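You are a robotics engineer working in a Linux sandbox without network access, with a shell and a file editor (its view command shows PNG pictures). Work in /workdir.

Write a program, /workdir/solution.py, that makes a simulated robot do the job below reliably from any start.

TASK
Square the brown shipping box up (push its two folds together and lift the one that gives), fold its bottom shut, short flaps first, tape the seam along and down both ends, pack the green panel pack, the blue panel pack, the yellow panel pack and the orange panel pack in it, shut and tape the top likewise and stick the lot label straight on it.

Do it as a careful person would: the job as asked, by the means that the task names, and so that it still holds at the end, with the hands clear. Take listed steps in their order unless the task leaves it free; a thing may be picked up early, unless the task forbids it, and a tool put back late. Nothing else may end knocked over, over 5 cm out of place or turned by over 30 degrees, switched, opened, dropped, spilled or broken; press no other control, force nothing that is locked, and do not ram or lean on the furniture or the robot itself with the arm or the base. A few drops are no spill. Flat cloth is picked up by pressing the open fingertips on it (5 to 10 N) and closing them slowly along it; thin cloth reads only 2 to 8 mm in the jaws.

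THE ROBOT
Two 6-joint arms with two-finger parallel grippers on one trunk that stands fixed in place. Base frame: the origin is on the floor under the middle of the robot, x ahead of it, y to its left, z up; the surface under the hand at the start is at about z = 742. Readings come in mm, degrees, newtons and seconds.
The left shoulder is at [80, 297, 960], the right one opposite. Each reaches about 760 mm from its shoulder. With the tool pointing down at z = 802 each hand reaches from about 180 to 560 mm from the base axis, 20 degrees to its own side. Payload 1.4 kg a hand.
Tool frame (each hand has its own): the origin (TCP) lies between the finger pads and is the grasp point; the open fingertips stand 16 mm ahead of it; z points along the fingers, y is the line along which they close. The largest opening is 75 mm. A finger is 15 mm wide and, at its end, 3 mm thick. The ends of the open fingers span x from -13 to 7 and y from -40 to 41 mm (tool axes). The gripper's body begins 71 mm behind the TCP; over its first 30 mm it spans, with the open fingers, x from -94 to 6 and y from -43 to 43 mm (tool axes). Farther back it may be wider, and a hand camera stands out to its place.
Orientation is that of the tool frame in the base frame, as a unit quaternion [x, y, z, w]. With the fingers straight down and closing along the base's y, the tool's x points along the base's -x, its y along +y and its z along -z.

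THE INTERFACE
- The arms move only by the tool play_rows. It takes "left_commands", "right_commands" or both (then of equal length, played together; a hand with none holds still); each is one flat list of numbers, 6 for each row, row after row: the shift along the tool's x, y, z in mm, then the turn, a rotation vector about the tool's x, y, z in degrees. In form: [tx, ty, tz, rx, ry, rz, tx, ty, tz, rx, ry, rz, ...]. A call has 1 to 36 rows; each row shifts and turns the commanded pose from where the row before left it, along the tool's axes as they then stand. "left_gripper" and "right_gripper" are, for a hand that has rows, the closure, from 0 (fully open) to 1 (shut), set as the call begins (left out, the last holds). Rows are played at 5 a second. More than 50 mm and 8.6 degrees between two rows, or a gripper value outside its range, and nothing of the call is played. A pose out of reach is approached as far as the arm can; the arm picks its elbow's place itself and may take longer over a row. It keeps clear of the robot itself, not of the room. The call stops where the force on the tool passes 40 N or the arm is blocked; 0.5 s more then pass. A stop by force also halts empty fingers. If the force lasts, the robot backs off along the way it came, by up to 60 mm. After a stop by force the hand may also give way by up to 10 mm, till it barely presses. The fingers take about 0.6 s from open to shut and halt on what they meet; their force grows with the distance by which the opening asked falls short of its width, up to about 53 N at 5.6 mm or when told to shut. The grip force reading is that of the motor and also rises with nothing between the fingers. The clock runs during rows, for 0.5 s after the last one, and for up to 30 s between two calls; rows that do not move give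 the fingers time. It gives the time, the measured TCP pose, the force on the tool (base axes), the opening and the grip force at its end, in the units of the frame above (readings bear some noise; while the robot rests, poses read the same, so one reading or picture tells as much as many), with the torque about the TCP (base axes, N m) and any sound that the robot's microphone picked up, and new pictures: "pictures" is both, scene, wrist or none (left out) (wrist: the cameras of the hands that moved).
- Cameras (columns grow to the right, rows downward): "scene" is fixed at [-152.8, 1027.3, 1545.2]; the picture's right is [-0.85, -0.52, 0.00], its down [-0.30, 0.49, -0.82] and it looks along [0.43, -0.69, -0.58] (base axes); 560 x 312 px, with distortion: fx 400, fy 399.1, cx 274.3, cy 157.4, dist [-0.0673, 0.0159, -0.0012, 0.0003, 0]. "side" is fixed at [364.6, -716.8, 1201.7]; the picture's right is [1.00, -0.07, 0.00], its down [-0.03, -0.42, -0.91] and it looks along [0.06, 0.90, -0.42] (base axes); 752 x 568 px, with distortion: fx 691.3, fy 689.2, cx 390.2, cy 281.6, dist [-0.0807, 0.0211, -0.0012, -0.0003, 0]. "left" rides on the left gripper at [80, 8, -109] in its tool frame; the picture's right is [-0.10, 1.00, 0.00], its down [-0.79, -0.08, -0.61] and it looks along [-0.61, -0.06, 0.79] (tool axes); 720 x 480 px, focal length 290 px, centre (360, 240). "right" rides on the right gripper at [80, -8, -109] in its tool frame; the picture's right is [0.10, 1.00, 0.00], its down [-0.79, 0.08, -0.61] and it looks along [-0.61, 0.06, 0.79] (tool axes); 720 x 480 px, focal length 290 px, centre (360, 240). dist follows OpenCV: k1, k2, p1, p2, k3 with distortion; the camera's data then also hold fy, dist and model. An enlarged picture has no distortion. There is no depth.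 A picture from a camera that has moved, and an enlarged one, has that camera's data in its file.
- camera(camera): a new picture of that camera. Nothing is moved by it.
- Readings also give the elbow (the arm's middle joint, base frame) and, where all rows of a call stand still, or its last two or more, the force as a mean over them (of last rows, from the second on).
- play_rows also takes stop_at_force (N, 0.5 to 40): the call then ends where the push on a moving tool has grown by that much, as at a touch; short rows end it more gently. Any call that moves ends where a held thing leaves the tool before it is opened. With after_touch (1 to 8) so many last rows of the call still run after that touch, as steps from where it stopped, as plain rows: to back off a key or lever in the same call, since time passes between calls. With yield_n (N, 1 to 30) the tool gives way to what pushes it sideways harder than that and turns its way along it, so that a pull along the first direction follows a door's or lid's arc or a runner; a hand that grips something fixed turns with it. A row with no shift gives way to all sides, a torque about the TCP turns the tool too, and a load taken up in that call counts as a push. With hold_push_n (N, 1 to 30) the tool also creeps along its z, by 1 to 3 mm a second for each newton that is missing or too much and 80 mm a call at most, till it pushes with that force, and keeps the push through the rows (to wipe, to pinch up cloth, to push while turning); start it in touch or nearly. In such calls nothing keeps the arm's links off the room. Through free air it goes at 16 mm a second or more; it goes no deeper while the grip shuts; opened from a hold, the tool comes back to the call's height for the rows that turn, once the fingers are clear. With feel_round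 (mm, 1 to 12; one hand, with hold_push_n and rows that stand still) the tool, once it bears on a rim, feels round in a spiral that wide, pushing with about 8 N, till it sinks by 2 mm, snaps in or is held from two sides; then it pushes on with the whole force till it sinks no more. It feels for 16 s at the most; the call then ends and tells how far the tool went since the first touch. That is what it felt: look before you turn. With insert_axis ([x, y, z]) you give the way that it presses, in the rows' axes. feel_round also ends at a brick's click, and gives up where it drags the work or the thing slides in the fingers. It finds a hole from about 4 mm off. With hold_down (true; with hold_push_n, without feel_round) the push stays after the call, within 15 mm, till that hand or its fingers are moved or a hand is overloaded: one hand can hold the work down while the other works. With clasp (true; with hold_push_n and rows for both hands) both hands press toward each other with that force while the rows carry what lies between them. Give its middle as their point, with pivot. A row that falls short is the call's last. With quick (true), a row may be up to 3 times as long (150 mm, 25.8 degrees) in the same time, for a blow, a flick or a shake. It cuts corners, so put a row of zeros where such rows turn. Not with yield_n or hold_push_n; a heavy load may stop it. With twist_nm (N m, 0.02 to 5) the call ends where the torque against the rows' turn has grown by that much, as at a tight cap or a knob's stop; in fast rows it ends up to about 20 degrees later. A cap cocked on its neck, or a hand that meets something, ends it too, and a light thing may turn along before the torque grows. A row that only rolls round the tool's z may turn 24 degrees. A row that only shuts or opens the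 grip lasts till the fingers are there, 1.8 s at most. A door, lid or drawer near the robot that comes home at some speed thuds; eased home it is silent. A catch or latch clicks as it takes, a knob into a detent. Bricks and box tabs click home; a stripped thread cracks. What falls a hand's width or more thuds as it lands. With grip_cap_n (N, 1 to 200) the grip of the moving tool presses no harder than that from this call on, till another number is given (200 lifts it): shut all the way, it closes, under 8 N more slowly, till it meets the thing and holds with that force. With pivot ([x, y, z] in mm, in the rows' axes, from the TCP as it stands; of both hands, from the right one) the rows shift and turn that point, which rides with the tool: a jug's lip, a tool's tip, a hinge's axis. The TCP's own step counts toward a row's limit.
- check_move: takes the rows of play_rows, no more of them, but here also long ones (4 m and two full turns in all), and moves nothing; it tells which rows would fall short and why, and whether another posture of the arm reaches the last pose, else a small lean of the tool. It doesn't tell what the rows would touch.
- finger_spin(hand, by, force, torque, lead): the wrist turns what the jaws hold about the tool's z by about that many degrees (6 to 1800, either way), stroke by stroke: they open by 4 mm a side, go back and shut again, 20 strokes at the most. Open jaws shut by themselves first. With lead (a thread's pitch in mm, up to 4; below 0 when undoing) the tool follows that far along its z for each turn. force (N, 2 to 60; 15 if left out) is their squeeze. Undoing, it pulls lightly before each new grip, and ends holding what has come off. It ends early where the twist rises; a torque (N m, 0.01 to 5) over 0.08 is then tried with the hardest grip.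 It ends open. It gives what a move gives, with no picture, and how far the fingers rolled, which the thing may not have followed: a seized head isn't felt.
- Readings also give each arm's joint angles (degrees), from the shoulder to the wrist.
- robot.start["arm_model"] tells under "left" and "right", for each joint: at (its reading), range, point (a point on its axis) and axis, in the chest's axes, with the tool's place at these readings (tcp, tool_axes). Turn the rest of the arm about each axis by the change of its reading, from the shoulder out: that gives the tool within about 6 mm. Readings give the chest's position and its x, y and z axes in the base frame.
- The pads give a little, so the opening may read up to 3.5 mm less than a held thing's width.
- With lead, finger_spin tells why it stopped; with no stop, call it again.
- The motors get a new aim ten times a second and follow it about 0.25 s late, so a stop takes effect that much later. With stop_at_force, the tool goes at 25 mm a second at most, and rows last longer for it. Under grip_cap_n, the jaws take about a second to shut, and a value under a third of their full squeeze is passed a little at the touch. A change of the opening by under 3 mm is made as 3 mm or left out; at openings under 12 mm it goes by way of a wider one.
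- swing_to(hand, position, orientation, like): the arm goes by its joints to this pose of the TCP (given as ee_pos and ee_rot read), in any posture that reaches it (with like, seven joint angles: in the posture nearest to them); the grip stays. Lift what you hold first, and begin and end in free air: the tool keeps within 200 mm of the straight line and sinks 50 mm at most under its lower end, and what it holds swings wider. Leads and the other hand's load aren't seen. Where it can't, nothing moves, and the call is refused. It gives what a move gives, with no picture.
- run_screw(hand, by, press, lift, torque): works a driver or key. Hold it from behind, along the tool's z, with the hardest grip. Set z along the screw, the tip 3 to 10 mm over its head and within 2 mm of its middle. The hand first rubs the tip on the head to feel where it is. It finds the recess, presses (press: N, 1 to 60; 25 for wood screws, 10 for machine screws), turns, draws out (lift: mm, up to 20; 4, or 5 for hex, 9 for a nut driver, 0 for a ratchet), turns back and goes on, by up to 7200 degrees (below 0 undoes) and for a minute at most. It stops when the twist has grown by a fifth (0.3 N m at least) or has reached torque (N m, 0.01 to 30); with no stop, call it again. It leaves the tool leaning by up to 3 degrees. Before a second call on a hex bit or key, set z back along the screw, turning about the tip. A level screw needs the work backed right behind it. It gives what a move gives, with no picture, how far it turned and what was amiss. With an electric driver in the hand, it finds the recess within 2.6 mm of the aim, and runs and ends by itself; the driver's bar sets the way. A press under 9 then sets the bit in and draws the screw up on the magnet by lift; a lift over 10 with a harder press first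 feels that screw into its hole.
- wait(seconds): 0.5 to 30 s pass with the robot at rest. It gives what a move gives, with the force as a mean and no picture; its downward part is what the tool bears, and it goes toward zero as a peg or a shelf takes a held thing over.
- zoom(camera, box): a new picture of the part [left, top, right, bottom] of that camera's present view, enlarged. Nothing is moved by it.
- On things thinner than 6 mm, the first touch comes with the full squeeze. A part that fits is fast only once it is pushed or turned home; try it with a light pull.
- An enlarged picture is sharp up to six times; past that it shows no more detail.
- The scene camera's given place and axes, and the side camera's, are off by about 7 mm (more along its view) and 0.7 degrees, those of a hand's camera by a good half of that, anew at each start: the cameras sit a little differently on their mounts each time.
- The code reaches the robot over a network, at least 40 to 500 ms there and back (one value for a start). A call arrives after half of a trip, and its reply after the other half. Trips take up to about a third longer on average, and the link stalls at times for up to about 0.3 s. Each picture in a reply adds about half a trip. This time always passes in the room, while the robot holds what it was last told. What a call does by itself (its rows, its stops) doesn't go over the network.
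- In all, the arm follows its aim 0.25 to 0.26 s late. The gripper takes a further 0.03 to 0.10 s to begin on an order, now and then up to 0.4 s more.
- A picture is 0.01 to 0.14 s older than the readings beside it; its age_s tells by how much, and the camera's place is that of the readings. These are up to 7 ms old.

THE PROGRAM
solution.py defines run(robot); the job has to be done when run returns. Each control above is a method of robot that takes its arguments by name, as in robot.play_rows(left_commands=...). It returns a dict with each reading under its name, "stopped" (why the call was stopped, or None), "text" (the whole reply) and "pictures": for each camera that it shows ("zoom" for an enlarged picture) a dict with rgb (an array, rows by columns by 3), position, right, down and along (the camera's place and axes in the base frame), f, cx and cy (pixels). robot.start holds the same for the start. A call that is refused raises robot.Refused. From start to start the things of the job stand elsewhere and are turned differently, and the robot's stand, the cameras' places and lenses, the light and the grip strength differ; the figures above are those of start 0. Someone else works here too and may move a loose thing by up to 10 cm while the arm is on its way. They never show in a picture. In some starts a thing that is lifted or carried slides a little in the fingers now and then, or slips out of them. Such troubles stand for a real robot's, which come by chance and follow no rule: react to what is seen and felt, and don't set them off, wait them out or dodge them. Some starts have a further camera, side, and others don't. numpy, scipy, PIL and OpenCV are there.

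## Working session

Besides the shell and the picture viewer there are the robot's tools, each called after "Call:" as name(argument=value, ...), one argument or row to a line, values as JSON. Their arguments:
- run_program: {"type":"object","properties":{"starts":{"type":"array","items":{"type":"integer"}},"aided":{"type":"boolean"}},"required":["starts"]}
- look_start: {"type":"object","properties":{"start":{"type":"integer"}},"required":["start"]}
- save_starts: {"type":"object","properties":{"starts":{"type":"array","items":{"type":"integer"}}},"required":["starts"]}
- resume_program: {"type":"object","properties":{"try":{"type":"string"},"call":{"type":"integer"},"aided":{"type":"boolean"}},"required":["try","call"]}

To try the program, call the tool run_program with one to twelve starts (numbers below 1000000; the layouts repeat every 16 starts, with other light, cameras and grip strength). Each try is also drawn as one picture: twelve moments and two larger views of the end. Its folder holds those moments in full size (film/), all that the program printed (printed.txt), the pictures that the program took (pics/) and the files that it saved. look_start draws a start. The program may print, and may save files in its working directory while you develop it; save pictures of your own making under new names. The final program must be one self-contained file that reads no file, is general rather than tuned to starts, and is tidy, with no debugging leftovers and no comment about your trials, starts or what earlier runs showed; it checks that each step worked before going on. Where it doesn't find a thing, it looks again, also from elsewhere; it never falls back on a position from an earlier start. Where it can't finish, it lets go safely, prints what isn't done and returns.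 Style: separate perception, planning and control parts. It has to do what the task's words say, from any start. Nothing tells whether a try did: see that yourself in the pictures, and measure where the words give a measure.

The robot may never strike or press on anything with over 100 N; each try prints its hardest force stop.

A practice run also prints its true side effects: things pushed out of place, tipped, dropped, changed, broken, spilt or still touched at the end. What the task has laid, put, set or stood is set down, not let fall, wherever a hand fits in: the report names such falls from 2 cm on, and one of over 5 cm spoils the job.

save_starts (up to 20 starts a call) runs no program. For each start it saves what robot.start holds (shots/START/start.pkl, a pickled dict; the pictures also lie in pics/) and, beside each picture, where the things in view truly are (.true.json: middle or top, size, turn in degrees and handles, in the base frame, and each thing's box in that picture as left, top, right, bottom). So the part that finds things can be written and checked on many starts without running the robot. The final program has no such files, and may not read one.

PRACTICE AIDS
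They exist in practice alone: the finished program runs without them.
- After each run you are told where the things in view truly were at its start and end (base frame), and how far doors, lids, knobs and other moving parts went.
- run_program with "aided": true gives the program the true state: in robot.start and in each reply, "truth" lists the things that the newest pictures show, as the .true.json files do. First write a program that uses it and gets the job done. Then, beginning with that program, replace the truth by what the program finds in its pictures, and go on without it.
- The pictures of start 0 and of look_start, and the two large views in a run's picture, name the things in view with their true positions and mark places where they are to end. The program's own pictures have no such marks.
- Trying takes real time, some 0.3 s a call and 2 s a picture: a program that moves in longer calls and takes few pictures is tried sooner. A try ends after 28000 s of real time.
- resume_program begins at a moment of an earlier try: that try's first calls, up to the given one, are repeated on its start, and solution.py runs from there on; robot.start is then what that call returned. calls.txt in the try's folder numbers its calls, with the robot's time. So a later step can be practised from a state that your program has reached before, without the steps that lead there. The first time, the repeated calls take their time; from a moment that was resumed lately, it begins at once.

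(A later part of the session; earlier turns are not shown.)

```bash
cd /workdir && cat build.py && cat src/10_geometry.py src/20_arm.py src/30_view.py
```

```text
#!/usr/bin/env python3
# build.py [RUNNO[_start]:CALL] files...   -> solution.py = src/* + dev/harness.py + files, with the state of that moment embedded
import sys,glob,pickle,os
a=sys.argv[1:]; head='RESUME=None\n'
if ':' in a[0]:
    run,call=a.pop(0).split(':'); run,_,st=run.partition('_'); d=glob.glob(f'/workdir/runs/{int(run):03d}_start{st or "*"}')[0]
    log=pickle.load(open(d+'/log.pkl','rb')); e=[x for x in log if x['n']==int(call)][0]
    head='import pickle\nRESUME=pickle.loads(%r)\n'%pickle.dumps({k:e.get(k) for k in('n','aim','errors','read','mem','truth','extra')})
    print('resume',os.path.basename(d),call,e['what'])
src=sorted(glob.glob('/workdir/src/*.py'))
open('/workdir/solution.py','w').write(head+''.join(open(f).read() for f in src+['/workdir/dev/harness.py']+a))
compile(open('/workdir/solution.py').read(),'solution.py','exec')
import itertools
import re

import cv2
import numpy as np
from scipy.spatial.distance import cdist
from scipy.spatial.transform import Rotation

# ======================================================================================
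# Geometry (mm and degrees, base frame)
# ======================================================================================

EX, EY, EZ = np.eye(3)
HANDS = ('left', 'right')
SIDE = {'left': 1, 'right': -1}
OTHER = {'left': 'right', 'right': 'left'}
TABLE_Z = 740.0
MAT_Z = 742.0


class Failure(Exception):
    """A step cannot be completed."""


def vec(*values):
    return np.array(values, float)


def unit(v):
    v = np.asarray(v, float)
    return v / np.linalg.norm(v)


def cosd(a):
    return np.cos(np.radians(a))


def sind(a):
    return np.sin(np.radians(a))


def wrap(angle, period=360.0):
    return (angle + period / 2) % period - period / 2


def heading(v):
    return float(np.degrees(np.arctan2(v[1], v[0])))


def level(angle):
    """Horizontal unit vector with this heading."""
    return vec(cosd(angle), sind(angle), 0)


def skew(v):
    """Cross-product matrix of one vector or of many."""
    v = np.asarray(v, float)
    m = np.zeros(v.shape + (3,))
    m[..., 0, 1], m[..., 0, 2], m[..., 1, 2] = -v[..., 2], v[..., 1], -v[..., 0]
    return m - np.swapaxes(m, -1, -2)


def from_rotvec(v):
    return cv2.Rodrigues(np.radians(np.asarray(v, float)))[0]


def to_rotvec(R):
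    return np.degrees(cv2.Rodrigues(np.ascontiguousarray(R))[0].ravel())


def turn(axis, angle):
    return from_rotvec(unit(axis) * angle)


def axes(z, x):
    """Rotation with this z axis and an x axis as near to x as can be."""
    z = unit(z)
    x = unit(np.asarray(x, float) - z * (z @ x))
    return np.column_stack([x, np.cross(z, x), z])


DOWN = axes(-EZ, -EX)


class Pose:
    """A rigid frame; `a @ b` composes frames or maps points."""

    def __init__(self, p=(0, 0, 0), R=np.eye(3)):
        self.p, self.R = np.array(p, float), np.array(R, float)

    def __matmul__(self, other):
        if isinstance(other, Pose):
            return Pose(self.p + self.R @ other.p, self.R @ other.R)
        return np.asarray(other, float) @ self.R.T + self.p

    def inv(self):
        return Pose(-self.R.T @ self.p, self.R.T)

    def moved(self, shift):
        return Pose(self.p + shift, self.R)

    def turned(self, axis, angle, about):
        R = turn(axis, angle)
        return Pose(about + R @ (self.p - about), R @ self.R)

    def blend(self, other, part):
        return Pose(self.p + (other.p - self.p) * part, self.R @ from_rotvec(to_rotvec(self.R.T @ other.R) * part))

    def gap(self, other):
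        """Distance and angle to another frame."""
        return np.linalg.norm(other.p - self.p), np.linalg.norm(to_rotvec(self.R.T @ other.R))


def flat_pose(centre, yaw):
    return Pose(centre, turn(EZ, yaw))


# ======================================================================================
# Arm kinematics
# ======================================================================================

JOINT_RANGE = np.array([[-148, 173], [-88, 118], [2, 175], [-88, 88], [2, 178], [-118, 118]], float)
JOINT_FLEX = vec(0, .05, .03, .4, .6, .2)       # degrees per N m
JOINT_GIVE = vec(.716, .716, .716, 5.73, 5.73, 5.73)       # degrees per N m by which a motor trails its command
JOINT_PLAY = vec(0, 0, 0, .1, .1, .06)          # degrees, taken up by gravity
UPPER_ARM, FOREARM, WRIST_LINK, HAND_LENGTH, HAND_OFFSET = 264.0, np.hypot(60, 245), 74.1, 166.25, 44.0
CAMERA_MOUNT = {
    'left': Pose((81.2, 9.15, -110.05), axes((-.6092, -.059, .7908), (-.0967, .9953, 0))),
    'right': Pose((80.1, -7.85, -109.2), axes((-.6091, .0602, .7908), (.098, .9952, 0)))}


class Arm:
    """One arm: its nominal kinematics, and how far the real one departs from its readings."""

    def __init__(self, hand):
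        self.hand, s = hand, SIDE[hand]
        self.side = s
        self.points = np.array([[60, 300 * s, 919.1], [80, 300 * s, 960], [80, 300 * s, 1224], [20, 300 * s, 1469],
                                [-19.5, 300 * s, 1543.1], [20, 264.8 * s, 1543.1]])
        self.axes = np.array([[0, 0, -s], [0, 1, 0], [0, 1, 0], [0, 1, 0], [-s, 0, 0], [0, 1, 0]], float)
        self.zero_tool = Pose((64, 133.8 * s, 1543.1), axes((0, -s, 0), EX))
        self.errors = np.zeros(15)      # joint offsets (6), base shift (3), camera shift (3), camera turn (3)

    def chain(self, q):
        """Nominal tool pose, and a point on and the direction of each joint's axis."""
        R, t, points, directions = np.eye(3), np.zeros(3), [], []
        for point, axis, angle in zip(self.points, self.axes, q):
            points.append(R @ point + t)
            directions.append(R @ axis)
            R = R @ from_rotvec(axis * angle)
            t = points[-1] - R @ point
        return Pose(t, R) @ self.zero_tool, np.array(points), np.array(directions)

    def forward(self, q):
        return self.chain(q)[0]

    def inverse(self, pose):
        """Nominal joint angles (elbow up) and the arm's spare length; below 0 is out of reach."""
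        s = self.side
        wrist = pose.p - HAND_OFFSET * pose.R[:, 0] - HAND_LENGTH * pose.R[:, 2] - vec(60, 300 * s, 960)
        azimuth = heading(wrist)
        x, _, z = (turn(EZ, -azimuth) @ pose.R).T
        pitch = np.degrees(np.arctan2(z[0], z[2]))
        pitch += 360 * (pitch < -70)
        out = np.hypot(wrist[0], wrist[1]) - 20 - WRIST_LINK * sind(pitch)
        up = wrist[2] - WRIST_LINK * cosd(pitch)
        span = np.hypot(out, up)
        bend = np.arccos(np.clip((span ** 2 - UPPER_ARM ** 2 - FOREARM ** 2) / (2 * UPPER_ARM * FOREARM), -1, 1))
        shoulder = np.degrees(np.arctan2(out, up) - np.arctan2(FOREARM * np.sin(bend), UPPER_ARM + FOREARM * np.cos(bend)))
        elbow = np.degrees(bend + np.arctan2(60, 245))
        x0 = vec(cosd(pitch), 0, -sind(pitch))
        q = vec(-s * azimuth, shoulder, elbow, pitch - shoulder - elbow, np.degrees(np.arccos(np.clip(-s * z[1], -1, 1))),
                -s * np.degrees(np.arctan2(np.cross(x0, x) @ z, x0 @ x)))
        return q, UPPER_ARM + FOREARM - span

    def bend(self, q):
        """True minus read joint angles: offsets, and flex and play under the arm's own weight."""
        tool, points, directions = self.chain(q)
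        wrist = tool @ (-HAND_OFFSET, 0, -HAND_LENGTH)
        centres = np.array([points[0], (points[1] + points[2]) / 2, (points[2] + points[3]) / 2, (points[3] + wrist) / 2,
                            wrist, tool @ (-36, 0, -91)])
        weights = vec(0, 12.2, 8.3, 4.5, 3.4, 4.9)
        lever = np.cumsum((weights[:, None] * centres)[::-1], 0)[::-1] - np.cumsum(weights[::-1])[::-1, None] * points
        torque = (lever[:, 0] * directions[:, 1] - lever[:, 1] * directions[:, 0]) / 1000
        return self.errors[:6] + JOINT_FLEX * torque + JOINT_PLAY * np.tanh(torque / .03)

    def torques(self, q, forces):
        """Joint torques from outside forces, each given as (point in the tool frame, force)."""
        tool, points, directions = self.chain(q)
        return sum(((np.cross(tool @ at - points, force) * directions).sum(1) / 1000 for at, force in forces), np.zeros(6))

    def correction(self, q, torques=0):
        """The motion that takes anything read on the hand at these angles to its true place."""
        return self.forward(q + self.bend(q) + JOINT_FLEX * torques).moved(self.errors[6:9]) @ self.forward(q).inv()

    def mount(self):
        nominal = CAMERA_MOUNT[self.hand]
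        return Pose(nominal.p + self.errors[9:12], from_rotvec(self.errors[12:15]) @ nominal.R)

    def angles_for(self, pose, forces=()):
        """The angles to ask for so that the tool truly has this pose under these forces, and their margin to the limits."""
        true, spare = self.inverse(pose.moved(-self.errors[6:9]))
        q = true - self.bend(true)
        if forces:
            q = q - (JOINT_FLEX + JOINT_GIVE) * self.torques(true, forces)
        return q, min((q - JOINT_RANGE[:, 0]).min(), (JOINT_RANGE[:, 1] - q).min(), spare / 2)

    def pose_at(self, q, forces=()):
        """Where the tool truly comes to rest when these angles are asked for."""
        true = q
        for _ in range(3):
            true = q + self.bend(true) + (JOINT_FLEX + JOINT_GIVE) * self.torques(true, forces)
        return self.forward(true).moved(self.errors[6:9])


# ======================================================================================
# Perception: pictures
# ======================================================================================


class View:
    """A hand camera's picture, placed where that camera truly was."""

    def __init__(self, picture, arm, q, opening, torques=0):
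        self.rgb, self.arm, self.q, self.opening, self.torques = picture['rgb'], arm, q, opening, torques
        self.f, self.centre = picture['f'], vec(picture['cx'], picture['cy']) - .5
        self.read = Pose(picture['position'], axes(picture['along'], picture['right']))
        self.place()

    def place(self):
        """Applies the arm's present calibration."""
        self.tool = self.arm.correction(self.q, self.torques) @ self.read @ CAMERA_MOUNT[self.arm.hand].inv()
        self.pose = self.tool @ self.arm.mount()

    def project(self, points):
        """Pixels and depths of points."""
        d = (np.asarray(points, float) - self.pose.p) @ self.pose.R
        return self.centre + self.f * d[..., :2] / np.maximum(d[..., 2:], 1), d[..., 2]

    def rays(self, pixels):
        xy = (np.asarray(pixels, float) - self.centre) / self.f
        d = np.concatenate([xy, np.ones_like(xy[..., :1])], -1) @ self.pose.R.T
        return d / np.linalg.norm(d, axis=-1, keepdims=True)

    def on_level(self, pixels, z):
        """Where the pixels' rays meet the level z."""
        d = self.rays(pixels)
        return self.pose.p + d * (z - self.pose.p[2]) / np.minimum(d[..., 2:], -1e-3)

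    def clear(self):
        """Mask of the pixels that the hand's own gripper does not cover."""
        mask = np.ones(self.rgb.shape[:2], np.uint8)
        half = self.opening / 2
        parts = [[(x, s * (half + y), z) for x, y, z in
                  ((11, -2, 19), (11, 7, 19), (-14, -2, 19), (-14, 7, 19), (-94, -2, -66), (9, -2, -66), (9, 26, -66), (-94, 26, -66))]
                 for s in (-1, 1)]
        parts.append([(x, y, z) for x in (-96, 10) for y in (-52, 52) for z in (-60, -125)])
        for part in parts:
            pixels = self.project(self.tool @ np.array(part))[0]
            cv2.fillConvexPoly(mask, cv2.convexHull(np.clip(pixels, -9000, 9000).astype(np.int32)), 0)
        return mask

    def sample(self, image, pixels, interpolation=cv2.INTER_LINEAR):
        return cv2.remap(image, pixels.astype(np.float32), None, interpolation)
```

```bash
cd /workdir && cat src/60_clearance.py src/70_control.py
```

```text
# ======================================================================================
# Planning: clearance and free routes
# ======================================================================================

ROUTE_MARGIN = 22.0


class Block:
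    """A box-shaped obstacle."""

    def __init__(self, pose, size):
        self.pose, self.half = pose, np.asarray(size, float) / 2

    def corners(self):
        return self.pose @ (self.half * np.array(list(itertools.product((-1, 1), repeat=3))))


FURNITURE = [Block(Pose((500, 0, TABLE_Z - 100)), (1400, 2400, 200)), Block(Pose((-20, 0, 870)), (300, 860, 60))]


def hand_spheres(opening):
    """The hand as spheres (x, y, z, radius) in the tool frame."""
    layers = ((12, (-9, 3), 4), (2, (-19, -8, 2), 5), (-12, (-31, -15, 0), 7), (-28, (-45, -24, -3), 9),
              (-44, (-60, -42, -23, -5), 11), (-58, (-76, -53, -30, -7), 13))
    fingers = [(x, side * (opening / 2 + .9 * r), z, r) for side in (-1, 1) for z, xs, r in layers for x in xs]
    body = [(x, y, -86, 19) for x in (-78, -55, -33, -10) for y in (-27, 0, 27)] + [(-44, 0, z, 34) for z in (-118, -142, -166)]
    camera = [(x, 0, -114, 10) for x in (10, 26, 42, 58)] + [(82, 0, -112, 22)]
    return np.array(fingers + body + camera, float)


class Body:
    """An arm with its hand, and with what that holds, as spheres."""

    def __init__(self, arm, opening, load=None):
        self.arm = arm
        self.hand = hand_spheres(opening) if load is None else np.vstack([hand_spheres(opening), load])
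        self.radii = np.r_[self.hand[:, 3], [36] * 4, [33] * 7, [45] * 6]

    def centres(self, q):
        tool, points, directions = self.arm.chain(q + self.arm.errors[:6])
        wrist = tool @ (-HAND_OFFSET, 0, -HAND_LENGTH)
        forearm = turn(directions[2], np.degrees(np.arctan2(60, 245))) @ (points[3] - points[2]) * 245 / FOREARM
        return self.arm.errors[6:9] + np.vstack([
            tool @ self.hand[:, :3], wrist + np.outer((50, 72), unit(points[4] - wrist)),
            points[3] + np.outer((-10, 10), directions[3]), points[3] - np.outer(np.linspace(.12, 1, 7), forearm),
            points[1] + np.outer(np.linspace(.25, 1, 6), points[2] - points[1])])

    def spheres(self, q):
        return np.column_stack([self.centres(q), self.radii])


class Space:
    """What a moving arm has to keep clear of: blocks, and spheres of the other arm."""

    def __init__(self, blocks, spheres=None):
        blocks = FURNITURE + list(blocks)
        self.R, self.half = np.array([b.pose.R for b in blocks]), np.array([b.half for b in blocks])[:, None]
        self.origin = np.array([b.pose.p @ b.pose.R for b in blocks])[:, None]
        self.spheres = spheres

    def gaps(self, spheres):
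        """Each sphere's distance to the nearest obstacle."""
        out = np.abs(spheres[:, :3] @ self.R - self.origin) - self.half
        gaps = (np.linalg.norm(np.maximum(out, 0), axis=2) + np.minimum(out.max(2), 0)).min(0)
        if self.spheres is not None:
            gaps = np.minimum(gaps, (cdist(spheres[:, :3], self.spheres[:, :3]) - self.spheres[:, 3]).min(1))
        return gaps - spheres[:, 3]

    def clearance(self, body, q):
        return self.gaps(body.spheres(q)).min()


def find_route(body, space, start, goal):
    """Joint angles to pass, in straight joint moves, so as to get from start to goal untouched."""
    ends = [(s[:, :3], space.gaps(s) - 2) for s in (body.spheres(start), body.spheres(goal))]
    weights = vec(7, 7, 6, 4, 3, 2)       # rough mm per degree

    def free(q):
        spheres = body.spheres(q)
        needs = [gaps + .25 * np.linalg.norm(spheres[:, :3] - centres, axis=1) for centres, gaps in ends]
        return (space.gaps(spheres) >= np.minimum(np.minimum(*needs), ROUTE_MARGIN)).all()

    def passable(a, b):
        count = int(np.linalg.norm((b - a) * weights) / 14) + 1
        order = np.argsort(np.arange(count) * .618 % 1)[::-1]
        return all(free(a + (b - a) * (k + .5) / count) for k in order)

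    def shortened(route):
        if len(route) < 3:
            return route
        skip = next(k for k in range(len(route) - 1, 0, -1) if k == 1 or passable(route[0], route[k]))
        return route[:1] + shortened(route[skip:])

    if passable(start, goal):
        return [goal]
    random = np.random.default_rng(0)
    trees = [[[start]], [[goal]]]
    for attempt in range(2500):
        grown, other = trees[attempt % 2], trees[1 - attempt % 2]
        spread = vec(15, 20, 20, 25, 25, 25) * random.uniform(.2, 1 + attempt / 300)
        aim = np.clip(start + (goal - start) * random.random() + spread * random.normal(size=6), *(JOINT_RANGE + (4, -4)).T)
        branch = min(grown, key=lambda b: np.linalg.norm((b[-1] - aim) * weights))
        new = branch[-1] + (aim - branch[-1]) * min(1, random.uniform(40, 200) / np.linalg.norm((aim - branch[-1]) * weights))
        if not (free(new) and passable(branch[-1], new)):
            continue
        grown.append(branch + [new])
        for meeting in (other[0], min(other, key=lambda b: np.linalg.norm((b[-1] - new) * weights))):
            if passable(new, meeting[-1]):
                route = grown[-1] + meeting[::-1]
                return shortened(route[::-1] if attempt % 2 else route)[1:]
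    raise Failure('no free way for the %s arm' % body.arm.hand)


# ======================================================================================
# Control: moving the hands
# ======================================================================================

ROWS_PER_CALL = 36
FINGERTIP = vec(0, 0, 16)


class Step:
    """A true tool pose, with the force that a point of the tool is to exert there."""

    def __init__(self, pose, push=(0, 0, 0), at=FINGERTIP):
        self.pose, self.push, self.at = pose, np.array(push, float), np.array(at, float)

    def blend(self, other, part):
        at = other.at if not self.push.any() else self.at if not other.push.any() else self.at + (other.at - self.at) * part
        return Step(self.pose.blend(other.pose, part), self.push + (other.push - self.push) * part, at)


class Load:
    """What a hand holds: its weight, and its centre and bulk (spheres) in the tool frame."""

    def __init__(self, weight, centre, spheres):
        self.weight, self.centre, self.spheres = weight, np.array(centre, float), spheres


class Rig:
    """Moves the hands by their true poses and keeps the latest readings."""

    def __init__(self, robot):
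        self.robot, self.reading = robot, robot.start
        self.arms = {hand: Arm(hand) for hand in HANDS}
        self.aim = {hand: self.read_pose(hand) for hand in HANDS}
        self.last = dict.fromkeys(HANDS)
        self.loads = dict.fromkeys(HANDS)

    def read_pose(self, hand):
        return Pose(self.reading[hand + '_ee_pos'], Rotation.from_quat(self.reading[hand + '_ee_rot']).as_matrix())

    def angles(self, hand):
        return np.array(self.reading[hand + '_joint angles'])[[0, 1, 3, 4, 5, 6]]

    def asked(self, hand):
        return self.arms[hand].inverse(self.aim[hand])[0]

    def opening(self, hand):
        return self.reading[hand + '_width']

    def force(self, hand):
        return np.array(self.reading.get(hand + '_mean force') or self.reading[hand + '_force'])

    def torques(self, hand):
        """Outside torques on the joints, from how far the motors trail their command."""
        return np.clip((self.angles(hand) - self.asked(hand)) / JOINT_GIVE, -3, 3)

    def tool(self, hand):
        """Where the tool truly is."""
        return self.arms[hand].correction(self.angles(hand), self.torques(hand)) @ self.read_pose(hand)

    def weight(self, hand):
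        load = self.loads[hand]
        return [(load.centre, -EZ * load.weight)] if load else []

    def target(self, hand):
        """The true pose that the present command stands for."""
        return self.last[hand].pose if self.last[hand] else self.arms[hand].pose_at(self.asked(hand), self.weight(hand))

    def angles_for(self, hand, step):
        step = step if isinstance(step, Step) else Step(step)
        return self.arms[hand].angles_for(step.pose, self.weight(hand) + [(step.at, -step.push)] * bool(step.push.any()))

    def view(self, hand, picture):
        return View(picture, self.arms[hand], self.angles(hand), self.opening(hand), self.torques(hand))

    def look(self, hand):
        return self.view(hand, self.robot.camera(camera=hand)['pictures'][hand])

    def play(self, commands, grips=None, **options):
        """Plays commanded poses, one a row; returns False where the robot stopped short."""
        count = max(map(len, commands.values()))
        commands = {hand: poses + poses[-1:] * (count - len(poses)) for hand, poses in commands.items()}
        for first in range(0, count, ROWS_PER_CALL):
            parts = {hand: [self.aim[hand]] + poses[first:first + ROWS_PER_CALL] for hand, poses in commands.items()}
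            arguments = {hand + '_gripper': float(grip) for hand, grip in (grips or {}).items() if grip is not None}
            for hand, poses in parts.items():
                steps = [a.inv() @ b for a, b in zip(poses, poses[1:])]
                arguments[hand + '_commands'] = [float(x) for step in steps for x in (*step.p, *to_rotvec(step.R))]
            self.reading = self.robot.play_rows(**arguments, **options)
            if self.reading['stopped']:
                self.aim.update({hand: self.aim_after_stop(hand, poses) for hand, poses in parts.items()})
                self.last.update(dict.fromkeys(parts))
                return False
            self.aim.update({hand: poses[-1] for hand, poses in parts.items()})
        return True

    def aim_after_stop(self, hand, poses):
        """A stop leaves the command on the rows' line, as far along as the tool got."""
        named = re.search(r'row (\d+)', self.reading['stopped'])
        last = min(int(named.group(1)), len(poses) - 1) if named else len(poses) - 1
        first = max(last - 3, 0) if named else 0
        line = [poses[i].blend(poses[i + 1], part) for i in range(first, last) for part in np.linspace(0, 1, 11)]
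        now = self.read_pose(hand)
        return min(line[::-1] or poses[:1], key=lambda pose: np.hypot(*(pose.gap(now) * vec(1, 3))))

    def follow(self, paths, grips=None, step=30, spin=6, rest=0, **options):
        """Leads the hands through their waypoints together, `step` mm and `spin` degrees a row at most."""
        at = {hand: self.last[hand] or Step(self.target(hand)) for hand in paths}
        drift = {hand: self.asked(hand) - self.angles_for(hand, at[hand])[0] for hand in paths}
        commands = {hand: [] for hand in paths}
        for i in range(max(map(len, paths.values()))):
            to = {hand: path[min(i, len(path) - 1)] for hand, path in paths.items()}
            to = {hand: goal if isinstance(goal, Step) else Step(goal) for hand, goal in to.items()}
            count = 1
            for hand in paths:
                now, then = (commands[hand] or [self.aim[hand]])[-1], self.arms[hand].forward(self.angles_for(hand, to[hand])[0])
                count = max(count, int(np.ceil(np.max(now.gap(then) / vec(step, spin)))))
            for hand in paths:
                for part in np.arange(1, count + 1) / count:
                    q = self.angles_for(hand, at[hand].blend(to[hand], part))[0] + drift[hand] * (1 - part) * (i == 0)
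                    commands[hand].append(self.arms[hand].forward(q))
            at = to
        self.last.update(at)
        return self.play({hand: poses + poses[-1:] * rest for hand, poses in commands.items()}, grips, **options)

    def move(self, hand, *waypoints, grip=None, **options):
        return self.follow({hand: waypoints}, {hand: grip}, **options)

    def shift(self, hand, by, **options):
        return self.move(hand, self.target(hand).moved(by), **options)

    def grip(self, hand, closure, rows=3, **options):
        return self.play({hand: [self.aim[hand]] * rows}, {hand: closure}, **options)

    def sweep(self, routes, grips=None, pace=1.0, **options):
        """Leads the arms by their joints through lists of joint angles."""
        commands = {}
        for hand, route in routes.items():
            arm = self.arms[hand]
            commands[hand], at, self.last[hand] = [], self.asked(hand), None
            for q in route:
                probe = [arm.forward(at + (q - at) * part) for part in np.linspace(0, 1, 21)]
                count = int(np.ceil(max(1, 20 * np.max([a.gap(b) / vec(42, 8) / pace for a, b in zip(probe, probe[1:])]))))
                commands[hand] += [arm.forward(at + (q - at) * (k + 1) / count) for k in range(count)]
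                commands[hand] += commands[hand][-1:] * (q is not route[-1])
                at = q
        return self.play(commands, grips, **options)

    def body(self, hand, opening=None):
        return Body(self.arms[hand], self.opening(hand) if opening is None else opening, self.loads[hand] and self.loads[hand].spheres)

    def space(self, hand, blocks):
        """What this hand has to keep clear of: the blocks and the other arm."""
        other = OTHER[hand]
        return Space(blocks, self.body(other).spheres(self.angles(other)))

    def travel(self, hand, pose, blocks, grip=None, pace=1.0):
        """Takes a hand through free air to a pose."""
        arm = self.arms[hand]
        opening = max(self.opening(hand), 0 if grip is None else 75 * (1 - grip))
        start = arm.angles_for(self.target(hand))[0]
        route = find_route(self.body(hand, opening), self.space(hand, blocks), start, arm.angles_for(pose)[0])
        return self.sweep({hand: [q - JOINT_GIVE * arm.torques(q, self.weight(hand)) for q in route[:-1]]
                           + [self.angles_for(hand, pose)[0]]}, {hand: grip}, pace)

    def settle(self, goals, tolerance=1.0, tries=3):
        """Nudges resting hands until they are truly at their goals."""
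        for _ in range(tries):
            off = {hand: goal for hand, goal in goals.items() if np.max(self.tool(hand).gap(goal) / vec(1, .7)) > tolerance}
            if not off:
                break
            nudged = {}
            for hand, goal in off.items():
                tool, target = self.tool(hand), self.target(hand)
                nudged[hand] = [Pose(target.p + goal.p - tool.p, goal.R @ tool.R.T @ target.R)]
            self.follow(nudged)
```

```bash
cd /workdir && cat dev/harness.py
```

```text
# ---------------------------------------------------------------- development harness
import pickle, time, traceback
np.set_printoptions(precision=1, suppress=True, linewidth=200)
KNOWN={0:{'left':[0.41,-0.23,-0.07,-4.66,1.24,-3.95,-18.8,-5.4,1.0,-1.3,-5.22,1.44,-0.39,0.32,0.19],
          'right':[0.46,-0.13,-0.35,3.17,1.71,-2.48,10.6,2.4,-3.6,3.74,-1.21,0.7,0.34,0.01,0]}}
class Spy:
    def __init__(s,robot):
        s.r=robot; s.start=robot.start; s.n=0; s.log=[]; s.truth={}; s.cams={}; s.mem={}; s.rig=None; s.pics=True
        if RESUME: s.n=RESUME['n']; s.truth=RESUME['truth']; s.mem=pickle.loads(RESUME['mem'])
        s.note(robot.start,'start',{})
    def note(s,r,what,kw):
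        for t in r.get('truth') or []: s.truth[t['name'].replace('brown shipping ','')]=t
        s.cams.update(r.get('pictures') or {})
        e={k:v for k,v in r.items() if k!='truth'}; e.update(n=s.n,what=what,truth=dict(s.truth),args={k:v for k,v in kw.items() if 'commands' not in k})
        if not s.pics: e.pop('pictures',None)
        s.log.append(e)
    def snap(s):
        if s.rig:
            g=s.rig; s.log[-1].update(aim={h:(p.p,p.R) for h,p in g.aim.items()},errors={h:a.errors.copy() for h,a in g.arms.items()},
                read={k:v for k,v in g.reading.items() if k not in('pictures','truth')},mem=pickle.dumps(s.mem),
                extra=({h:l and (l.pose.p,l.pose.R,l.push,l.at) for h,l in g.last.items()},{h:l and (l.weight,l.centre,l.spheres) for h,l in g.loads.items()}))
    def __getattr__(s,name):
        def f(**kw):
            s.snap(); r=getattr(s.r,name)(**kw); s.n+=1; s.note(r,name,kw)
            if r.get('stopped'): print('  STOP',s.n,r['stopped'][:110])
            m=re.search(r'[^.\n]*\b(sound|heard|click|thud|crack|rasp|tear)[^.\n]*',r.get('text',''),re.I)
            if m: print('  SOUND',s.n,m.group(0)[:120])
            return r
        return f
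    def save(s): s.snap(); pickle.dump(s.log,open('log.pkl','wb'))
class Dev(Rig):
    def __init__(s,spy):
        if RESUME: spy.start=RESUME['read']
        Rig.__init__(s,spy); spy.rig=s; s.T=spy.truth; s.mem=spy.mem
        if RESUME:
            s.aim={h:Pose(*p) for h,p in RESUME['aim'].items()}
            for h in HANDS: s.arms[h].errors=np.array(RESUME['errors'][h])
            if RESUME.get('extra'):
                s.last={h:l and Step(Pose(*l[:2]),*l[2:]) for h,l in RESUME['extra'][0].items()}; s.loads={h:l and Load(*l) for h,l in RESUME['extra'][1].items()}
    def known(s,k=0):
        for h in HANDS: s.arms[h].errors=np.array(KNOWN[k][h],float)
    def play(s,commands,grips=None,**o):
        for h,ps in commands.items():
            qs=[s.arms[h].inverse(p) for p in ps]
            ms=[min((q-JOINT_RANGE[:,0]).min(),(JOINT_RANGE[:,1]-q).min(),sp/2) for q,sp in qs]; k=int(np.argmin(ms))
            if ms[k]<0: print('  UNREACH',h,k,len(ps),ps[k].p,qs[k][0],round(ms[k],1))
            if ms[k]<-4 and type(s.robot.r).__name__!='Mock': raise Failure('unreachable')
        return Rig.play(s,commands,grips,**o)
    def jump(s,grips=None,**routes):
        return s.sweep({h:[s.angles_for(h,p)[0] for p in (r if isinstance(r,(list,tuple)) else [r])] for h,r in routes.items()},grips)
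    def cam(s,c='side'): return s.robot.camera(camera=c)['pictures'][c]
    def zoom_at(s,c,p,half):
        if c in HANDS:
            v=s.look(c); (u,w),z=v.project(p); cam=s.robot.cams[c]
        else:
            cam=s.robot.cams[c] if c in s.robot.cams else s.cam(c)
            d=np.asarray(p,float)-cam['position']; z=d@cam['along']; u,w=cam['cx']+cam['f']*(d@cam['right'])/z,cam['cy']+cam['f']*(d@cam['down'])/z
        r=cam['f']*half/z; H,W=cam['rgb'].shape[:2]; h=r*H/W
        return s.robot.zoom(camera=c,box=[int(x) for x in(max(0,u-r),max(0,w-h),min(W,u+r),min(H,w+h))])
    def show(s,tag='',hands=HANDS):
        o=f'[{s.robot.n}] t={s.reading["time"]} {tag}'
        for h in hands: o+=f' | {h[0]} {s.tool(h).p} lag{s.target(h).p-s.tool(h).p} F{s.force(h)} w{s.opening(h)}'
        print(o)
    def state(s,tag=''):
        short=lambda k:''.join(w[0].upper() if w in('top','bottom') else w[0] for w in k.split()[1:] if w!='flap')
        b=s.T['box']
        print(f'   [{s.robot.n}]',tag,' '.join(f"{short(k)}{t['now']:.0f}" for k,t in sorted(s.T.items(),key=lambda kt:short(kt[0])[::-1]) if 'now' in t and k.startswith('box')),b['centre'],b['yaw'],b['tilt'])
    def blocks(s,*skip):
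        out=[Block(Pose((s.mem.get('card',640)+95,100,885),turn(EY,31)),(12,460,340))]
        for k,t in s.T.items():
            if k.startswith('box') or 'size' not in t or 'centre' not in t or any(w in k for w in skip): continue
            out.append(Block(flat_pose(t['centre'],t['yaw']),t['size']))
        return out
    def flat(s):
        t=s.T['box']; return flat_pose((*t['centre'][:2],742),t['yaw'])
def tip(p,R,off=(0,0,16)): return Pose(np.asarray(p,float)-R@np.array(off,float),R)
def lean(toward,angle,x):
    """tool pointing down, its tip leaning toward `toward` by angle"""
    return axes(-EZ*cosd(angle)+unit(toward)*sind(angle),x)
def run(robot):
    spy=Spy(robot)
    try: main(Dev(spy))
    except Exception as e: print('EXC',repr(e),[f'{f.name}:{f.lineno}' for f in traceback.extract_tb(e.__traceback__)][-5:])
    finally: spy.save()
def clasp(h,C,f,pitch,al=30,half=110,sg=1):
    a=np.cross(EZ,f); n=-SIDE[h]*a; d=f*sind(pitch)+EZ*cosd(pitch)
    return tip(C-n*half,axes(n*cosd(al)+d*sind(al),sg*d),(-10 if sg>0 else 5,0,16))
def both(fn): return {h:fn(h) for h in HANDS}
def calibrate(g):
    unknown=[Block(Pose((615,0,885),turn(EY,31)),(12,1460,340)),Block(Pose((500,0,790)),(700,1400,100))]
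    P=np.array(CALIBRATION_POSTURES,float); views=[]
    for h in sorted(HANDS,key=lambda h:-SIDE[h]*g.tool(h).p[1]): g.travel(h,g.arms[h].forward(P[0]),unknown,grip=0)
    for q in P:
        g.sweep({h:[q] for h in HANDS}); g.play({h:[g.aim[h]] for h in HANDS},pictures='wrist')
        views+=[View(g.reading['pictures'][h],g.arms[h],g.angles(h),75) for h in HANDS]
    t=time.process_time(); pts,ok=calibrate_arms(g.arms,views)
    print('cal',ok,len(pts),round(time.process_time()-t,1))
    for h in HANDS: print(h,np.round(g.arms[h].errors,2).tolist())
    return pts
def gun_pose(t): return flat_pose(t['handles'][0],t['yaw'])
def gun_work(contact,travel,phi):
    """gun frame with the roller centre at `contact`, nose down and swung by phi toward the travel"""
    t=unit(travel); X=-EZ*cosd(phi)+t*sind(phi); Y=-t*cosd(phi)-EZ*sind(phi)
    R=np.column_stack([X,Y,np.cross(X,Y)]); return Pose(np.asarray(contact,float)-R@vec(231,-32,0),R)
def gunrep(g,tag,held):
    t=g.T.get('red tape gun',dict(centre=0,yaw=0,tilt=0)); G=g.tool('right')@held.inv()
    print(f'   [{g.robot.n}]',tag,'gun',t['centre'],t['yaw'],t['tilt'],t.get('handles'),'expected',G@(93,18,0),G.p,[k for k in g.T if 'tape' in k and 'gun' not in k])
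def gun_load(held):
    sp=np.array([(x,0,0,18) for x in(-35,-5,25,55)]+[(131+30*cosd(a),26+30*sind(a),z,24) for a in range(0,360,60) for z in(-8,8)]+[(x,y,z,16) for x,y in((200,-10),(232,-28)) for z in(-16,0,16)],float)
    sp[:,:3]=held.inv()@sp[:,:3]
    return Load(4.4,held.inv()@(102,15,-2),sp)
def cl(h,C,f,pitch,half,F,al,sg=1):
    n=-SIDE[h]*np.cross(EZ,f); d=f*sind(pitch)+EZ*cosd(pitch); at=vec(-8 if sg>0 else 5,0,16)
    return Step(tip(C-n*half,axes(n*cosd(al)+d*sind(al),sg*d),at),n*F,at)
def stand(g):
    """standing box from the truth: origin on the mat under its middle, x = u (right), y = v (far)"""
    t=g.T['box']; c=np.array(t['centre']); u=level(t['yaw']); u*=-np.sign(u[1]); v=np.cross(EZ,u)
    side=1 if t['centre'][2]>830 else -1
    return flat_pose((*(c+side*76.5*v)[:2],742),heading(u))
def truebox(g):
    g.cam(); T=g.T; c=(np.array(T['box left wall']['centre'])+T['box right wall']['centre'])/2
    u=level(T['box']['yaw']); u*=-np.sign(u[1]); return flat_pose((c[0],c[1],c[2]+51),heading(u))
def straddle(B,h,a,theta=0,p=17,r=45,dz=0,F=0,lam=70,w=30):
    """inner fingertip on the short flap at angle a, fingers astride the far long flap, rolled by theta"""
    u,v=B.R[:,0],B.R[:,1]; n=SIDE[h]*u
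    R=turn(u,theta)@lean(n,lam,-n); at=vec(5,-np.sign(R[:,1]@turn(u,theta)@v)*(w/2+1.5),16)
    P=B.p-n*111.5+v*(76.5-p)+EZ*(dz-4)+r*(EZ*cosd(a)+n*sind(a))+2*(EZ*sind(a)-n*cosd(a))
    return Step(tip(P,R,at),F*(n*cosd(a)-EZ*sind(a)),at)
def longflap(B,h,a,r=58,F=0,s=0):
    u,v=B.R[:,0],B.R[:,1]; n=SIDE[h]*u; w=-SIDE[h]*v; at=vec(5,0,16); m=w*cosd(a)-EZ*sind(a)
    return Step(tip(B.p-w*76.5-n*s+r*(EZ*cosd(a)+w*sind(a))-m*(2+5*cosd(a)),lean(n,52,-n),at),F*m,at)
def shortflap(B,h,a,r=45,F=0,ln=None,v0=0):
    u,v=B.R[:,0],B.R[:,1]; n=SIDE[h]*u; at=vec(5,0,16); m=n*cosd(a)-EZ*sind(a)
    ln=np.interp(a,(0,90,130,165),(55,35,22,10)) if ln is None else ln
    return Step(tip(B.p-n*111.5-EZ*4+v*v0+r*(EZ*cosd(a)+n*sind(a))-m*2,lean(n,ln,-n),at),F*m,at)
HELD=Pose((45,-1,0),turn(EZ,180)@DOWN); ROLLER=HELD.inv()@vec(231,-32,0)
def fetch_gun(g,box,G=flat_pose((361,-359,769),6)):
    held=Pose((15,-1,0),DOWN)
    g.travel('right',(G@held).moved(EZ*80),g.blocks()+[box],grip=0)
    g.move('right',G@held,step=15); g.settle({'right':G@held}); g.grip('right',1); g.loads['right']=gun_load(held)
    g.shift('right',EZ*50,step=8)
    G=flat_pose((330,-540,769),45)
    g.move('right',(G@held).moved(EZ*50),step=20); g.move('right',(G@held).moved(EZ*1),step=8); g.loads['right']=None; g.shift('right',EZ*0); g.grip('right',.3); g.shift('right',EZ*90); g.look('right')
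    G=gun_pose(g.T['red tape gun']) if 'red tape gun' in g.T else G; held=HELD
    g.travel('right',(G@held).moved(EZ*80),g.blocks()+[box],grip=0)
    g.move('right',G@held,step=15); g.settle({'right':G@held}); g.grip('right',1); g.loads['right']=gun_load(held)
    g.shift('right',EZ*50,step=8); g.shift('right',EZ*130,step=15); g.look('right'); gunrep(g,'lifted',held)
def holdflaps(B,s,dz=0,F=0,ln=15):
    u=B.R[:,0]; at=vec(0,0,16)
    return Step(tip(B.p+u*s+EZ*(dz+2),lean(u,ln,-u),at),-EZ*F,at)
def taperep(g,B,tag,half=110):
    T=g.tool('right'); G=T@HELD.inv(); r=B.inv()@(T@ROLLER); t=-B.R[:,0]
    g.zoom_at('side',T@ROLLER,half)
    print(f'[{g.robot.n}]',tag,'roller',r,'phi',round(np.degrees(np.arcsin(G.R[:,0]@t)),1),'F',g.force('right'),g.force('left'),[(k,t) for k,t in g.T.items() if 'tape' in k and 'gun' not in k]); g.state()
def gunstep(B,s,z,phi,push=(0,0,0)): return Step(gun_work(B@(s,0,z),-B.R[:,0],phi)@HELD,B.R@vec(*push),ROLLER)
def cage(B,h,out=0,F=0,z=-30,ln=48,w=50):
    s=SIDE[h]; d=B.R@unit((s,-s,0)); at=vec(-13,0,16)
    return Step(tip(B@(-s*113,s*78,z)+d*(w/2-out),lean(d,ln,-d),at),d*F,at)
def pblend(A,B,k): return [A.blend(B,x) for x in np.arange(1,k+1)/k]
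def sidehold(B,s,dz=0,F=0,w=52,ln=55,yaw=0):
    d=turn(EZ,yaw)@-B.R[:,1]; at=vec(5,0,16)
    return Step(tip(B@(s,w,2+dz),lean(d,ln,-d),at),-EZ*F,at)
TIP_CORNERS=np.array([(x,y,16) for x in(-11,5) for y in(-2.5,2.5)],float)
def touch(point,n,R,F=0,out=0):
    at=TIP_CORNERS[np.argmax(TIP_CORNERS@(n@R))]; mid=vec(-3,0,16)
    return Step(tip(point-n*(out+(at-mid)@(n@R)),R,mid),n*F,mid)
def rate(g,h,steps,blocks,touched=None,opening=0,floor=-99,spheres=None):
    body=g.body(h,opening); space=Space(blocks,spheres); score=30
    for k,st in enumerate(steps):
        score=min(score,3*g.angles_for(h,st)[1])
        if score<=floor: break
        sp=body.spheres(g.arms[h].angles_for(st.pose)[0]); gaps=space.gaps(sp)
        if touched: gaps=np.minimum(gaps,Space([touched[k]]).gaps(sp)+np.maximum(0,25-.3*np.linalg.norm(sp[:,:3]-st.pose@st.at,axis=1)))
        score=min(score,gaps.min())
    return score
def best(options,rating):
    top,choice=-999,None
    for o in options:
        r=rating(o,top)
        if r>top: top,choice=r,o
    return choice,top
def attitudes(n):
    side=np.cross(EZ,n)
    return [axes(-EZ+n*np.tan(np.radians(a))+side*np.tan(np.radians(b)),turn(EZ,c)@-n) for a in(50,35,20) for b in(0,20,-20,35,-35,50,-50) for c in(0,45,-45,90,-90,135,-135,180)]
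def turn_box(g,B,yaw,top=55):
    d=wrap(yaw-heading(B.R[:,0]),180); way=np.sign(d); P=[B.turned(EZ,d*k,B.p) for k in np.linspace(0,1,7)]
    solid=[Block(Pose(p.p-EZ*50,p.R),(226,156,100)) for p in P]; paths={}
    for h in HANDS:
        s=SIDE[h]; T=lambda p,R,F=0,out=0:touch(p@(-s*113,-s*way*55,-25),s*p.R[:,0],R,F,out)
        R,sc=best(attitudes(s*P[3].R[:,0]),lambda R,f:rate(g,h,[T(p,R) for p in P[::3]],g.blocks(),solid[::3],floor=f)); print(h,round(sc),R[:,2]*10,R[:,0]*10)
        g.travel(h,T(B,R,0,40).pose,g.blocks()+[Block(Pose(B.p+EZ*(top/2-50),B.R),(230,160,100+top))],grip=1)
        paths[h]=[T(B,R)]+[T(p,R,1.5) for p in P]+[T(P[-1],R),T(P[-1],R,0,40)]
    g.follow(paths,step=12)
```

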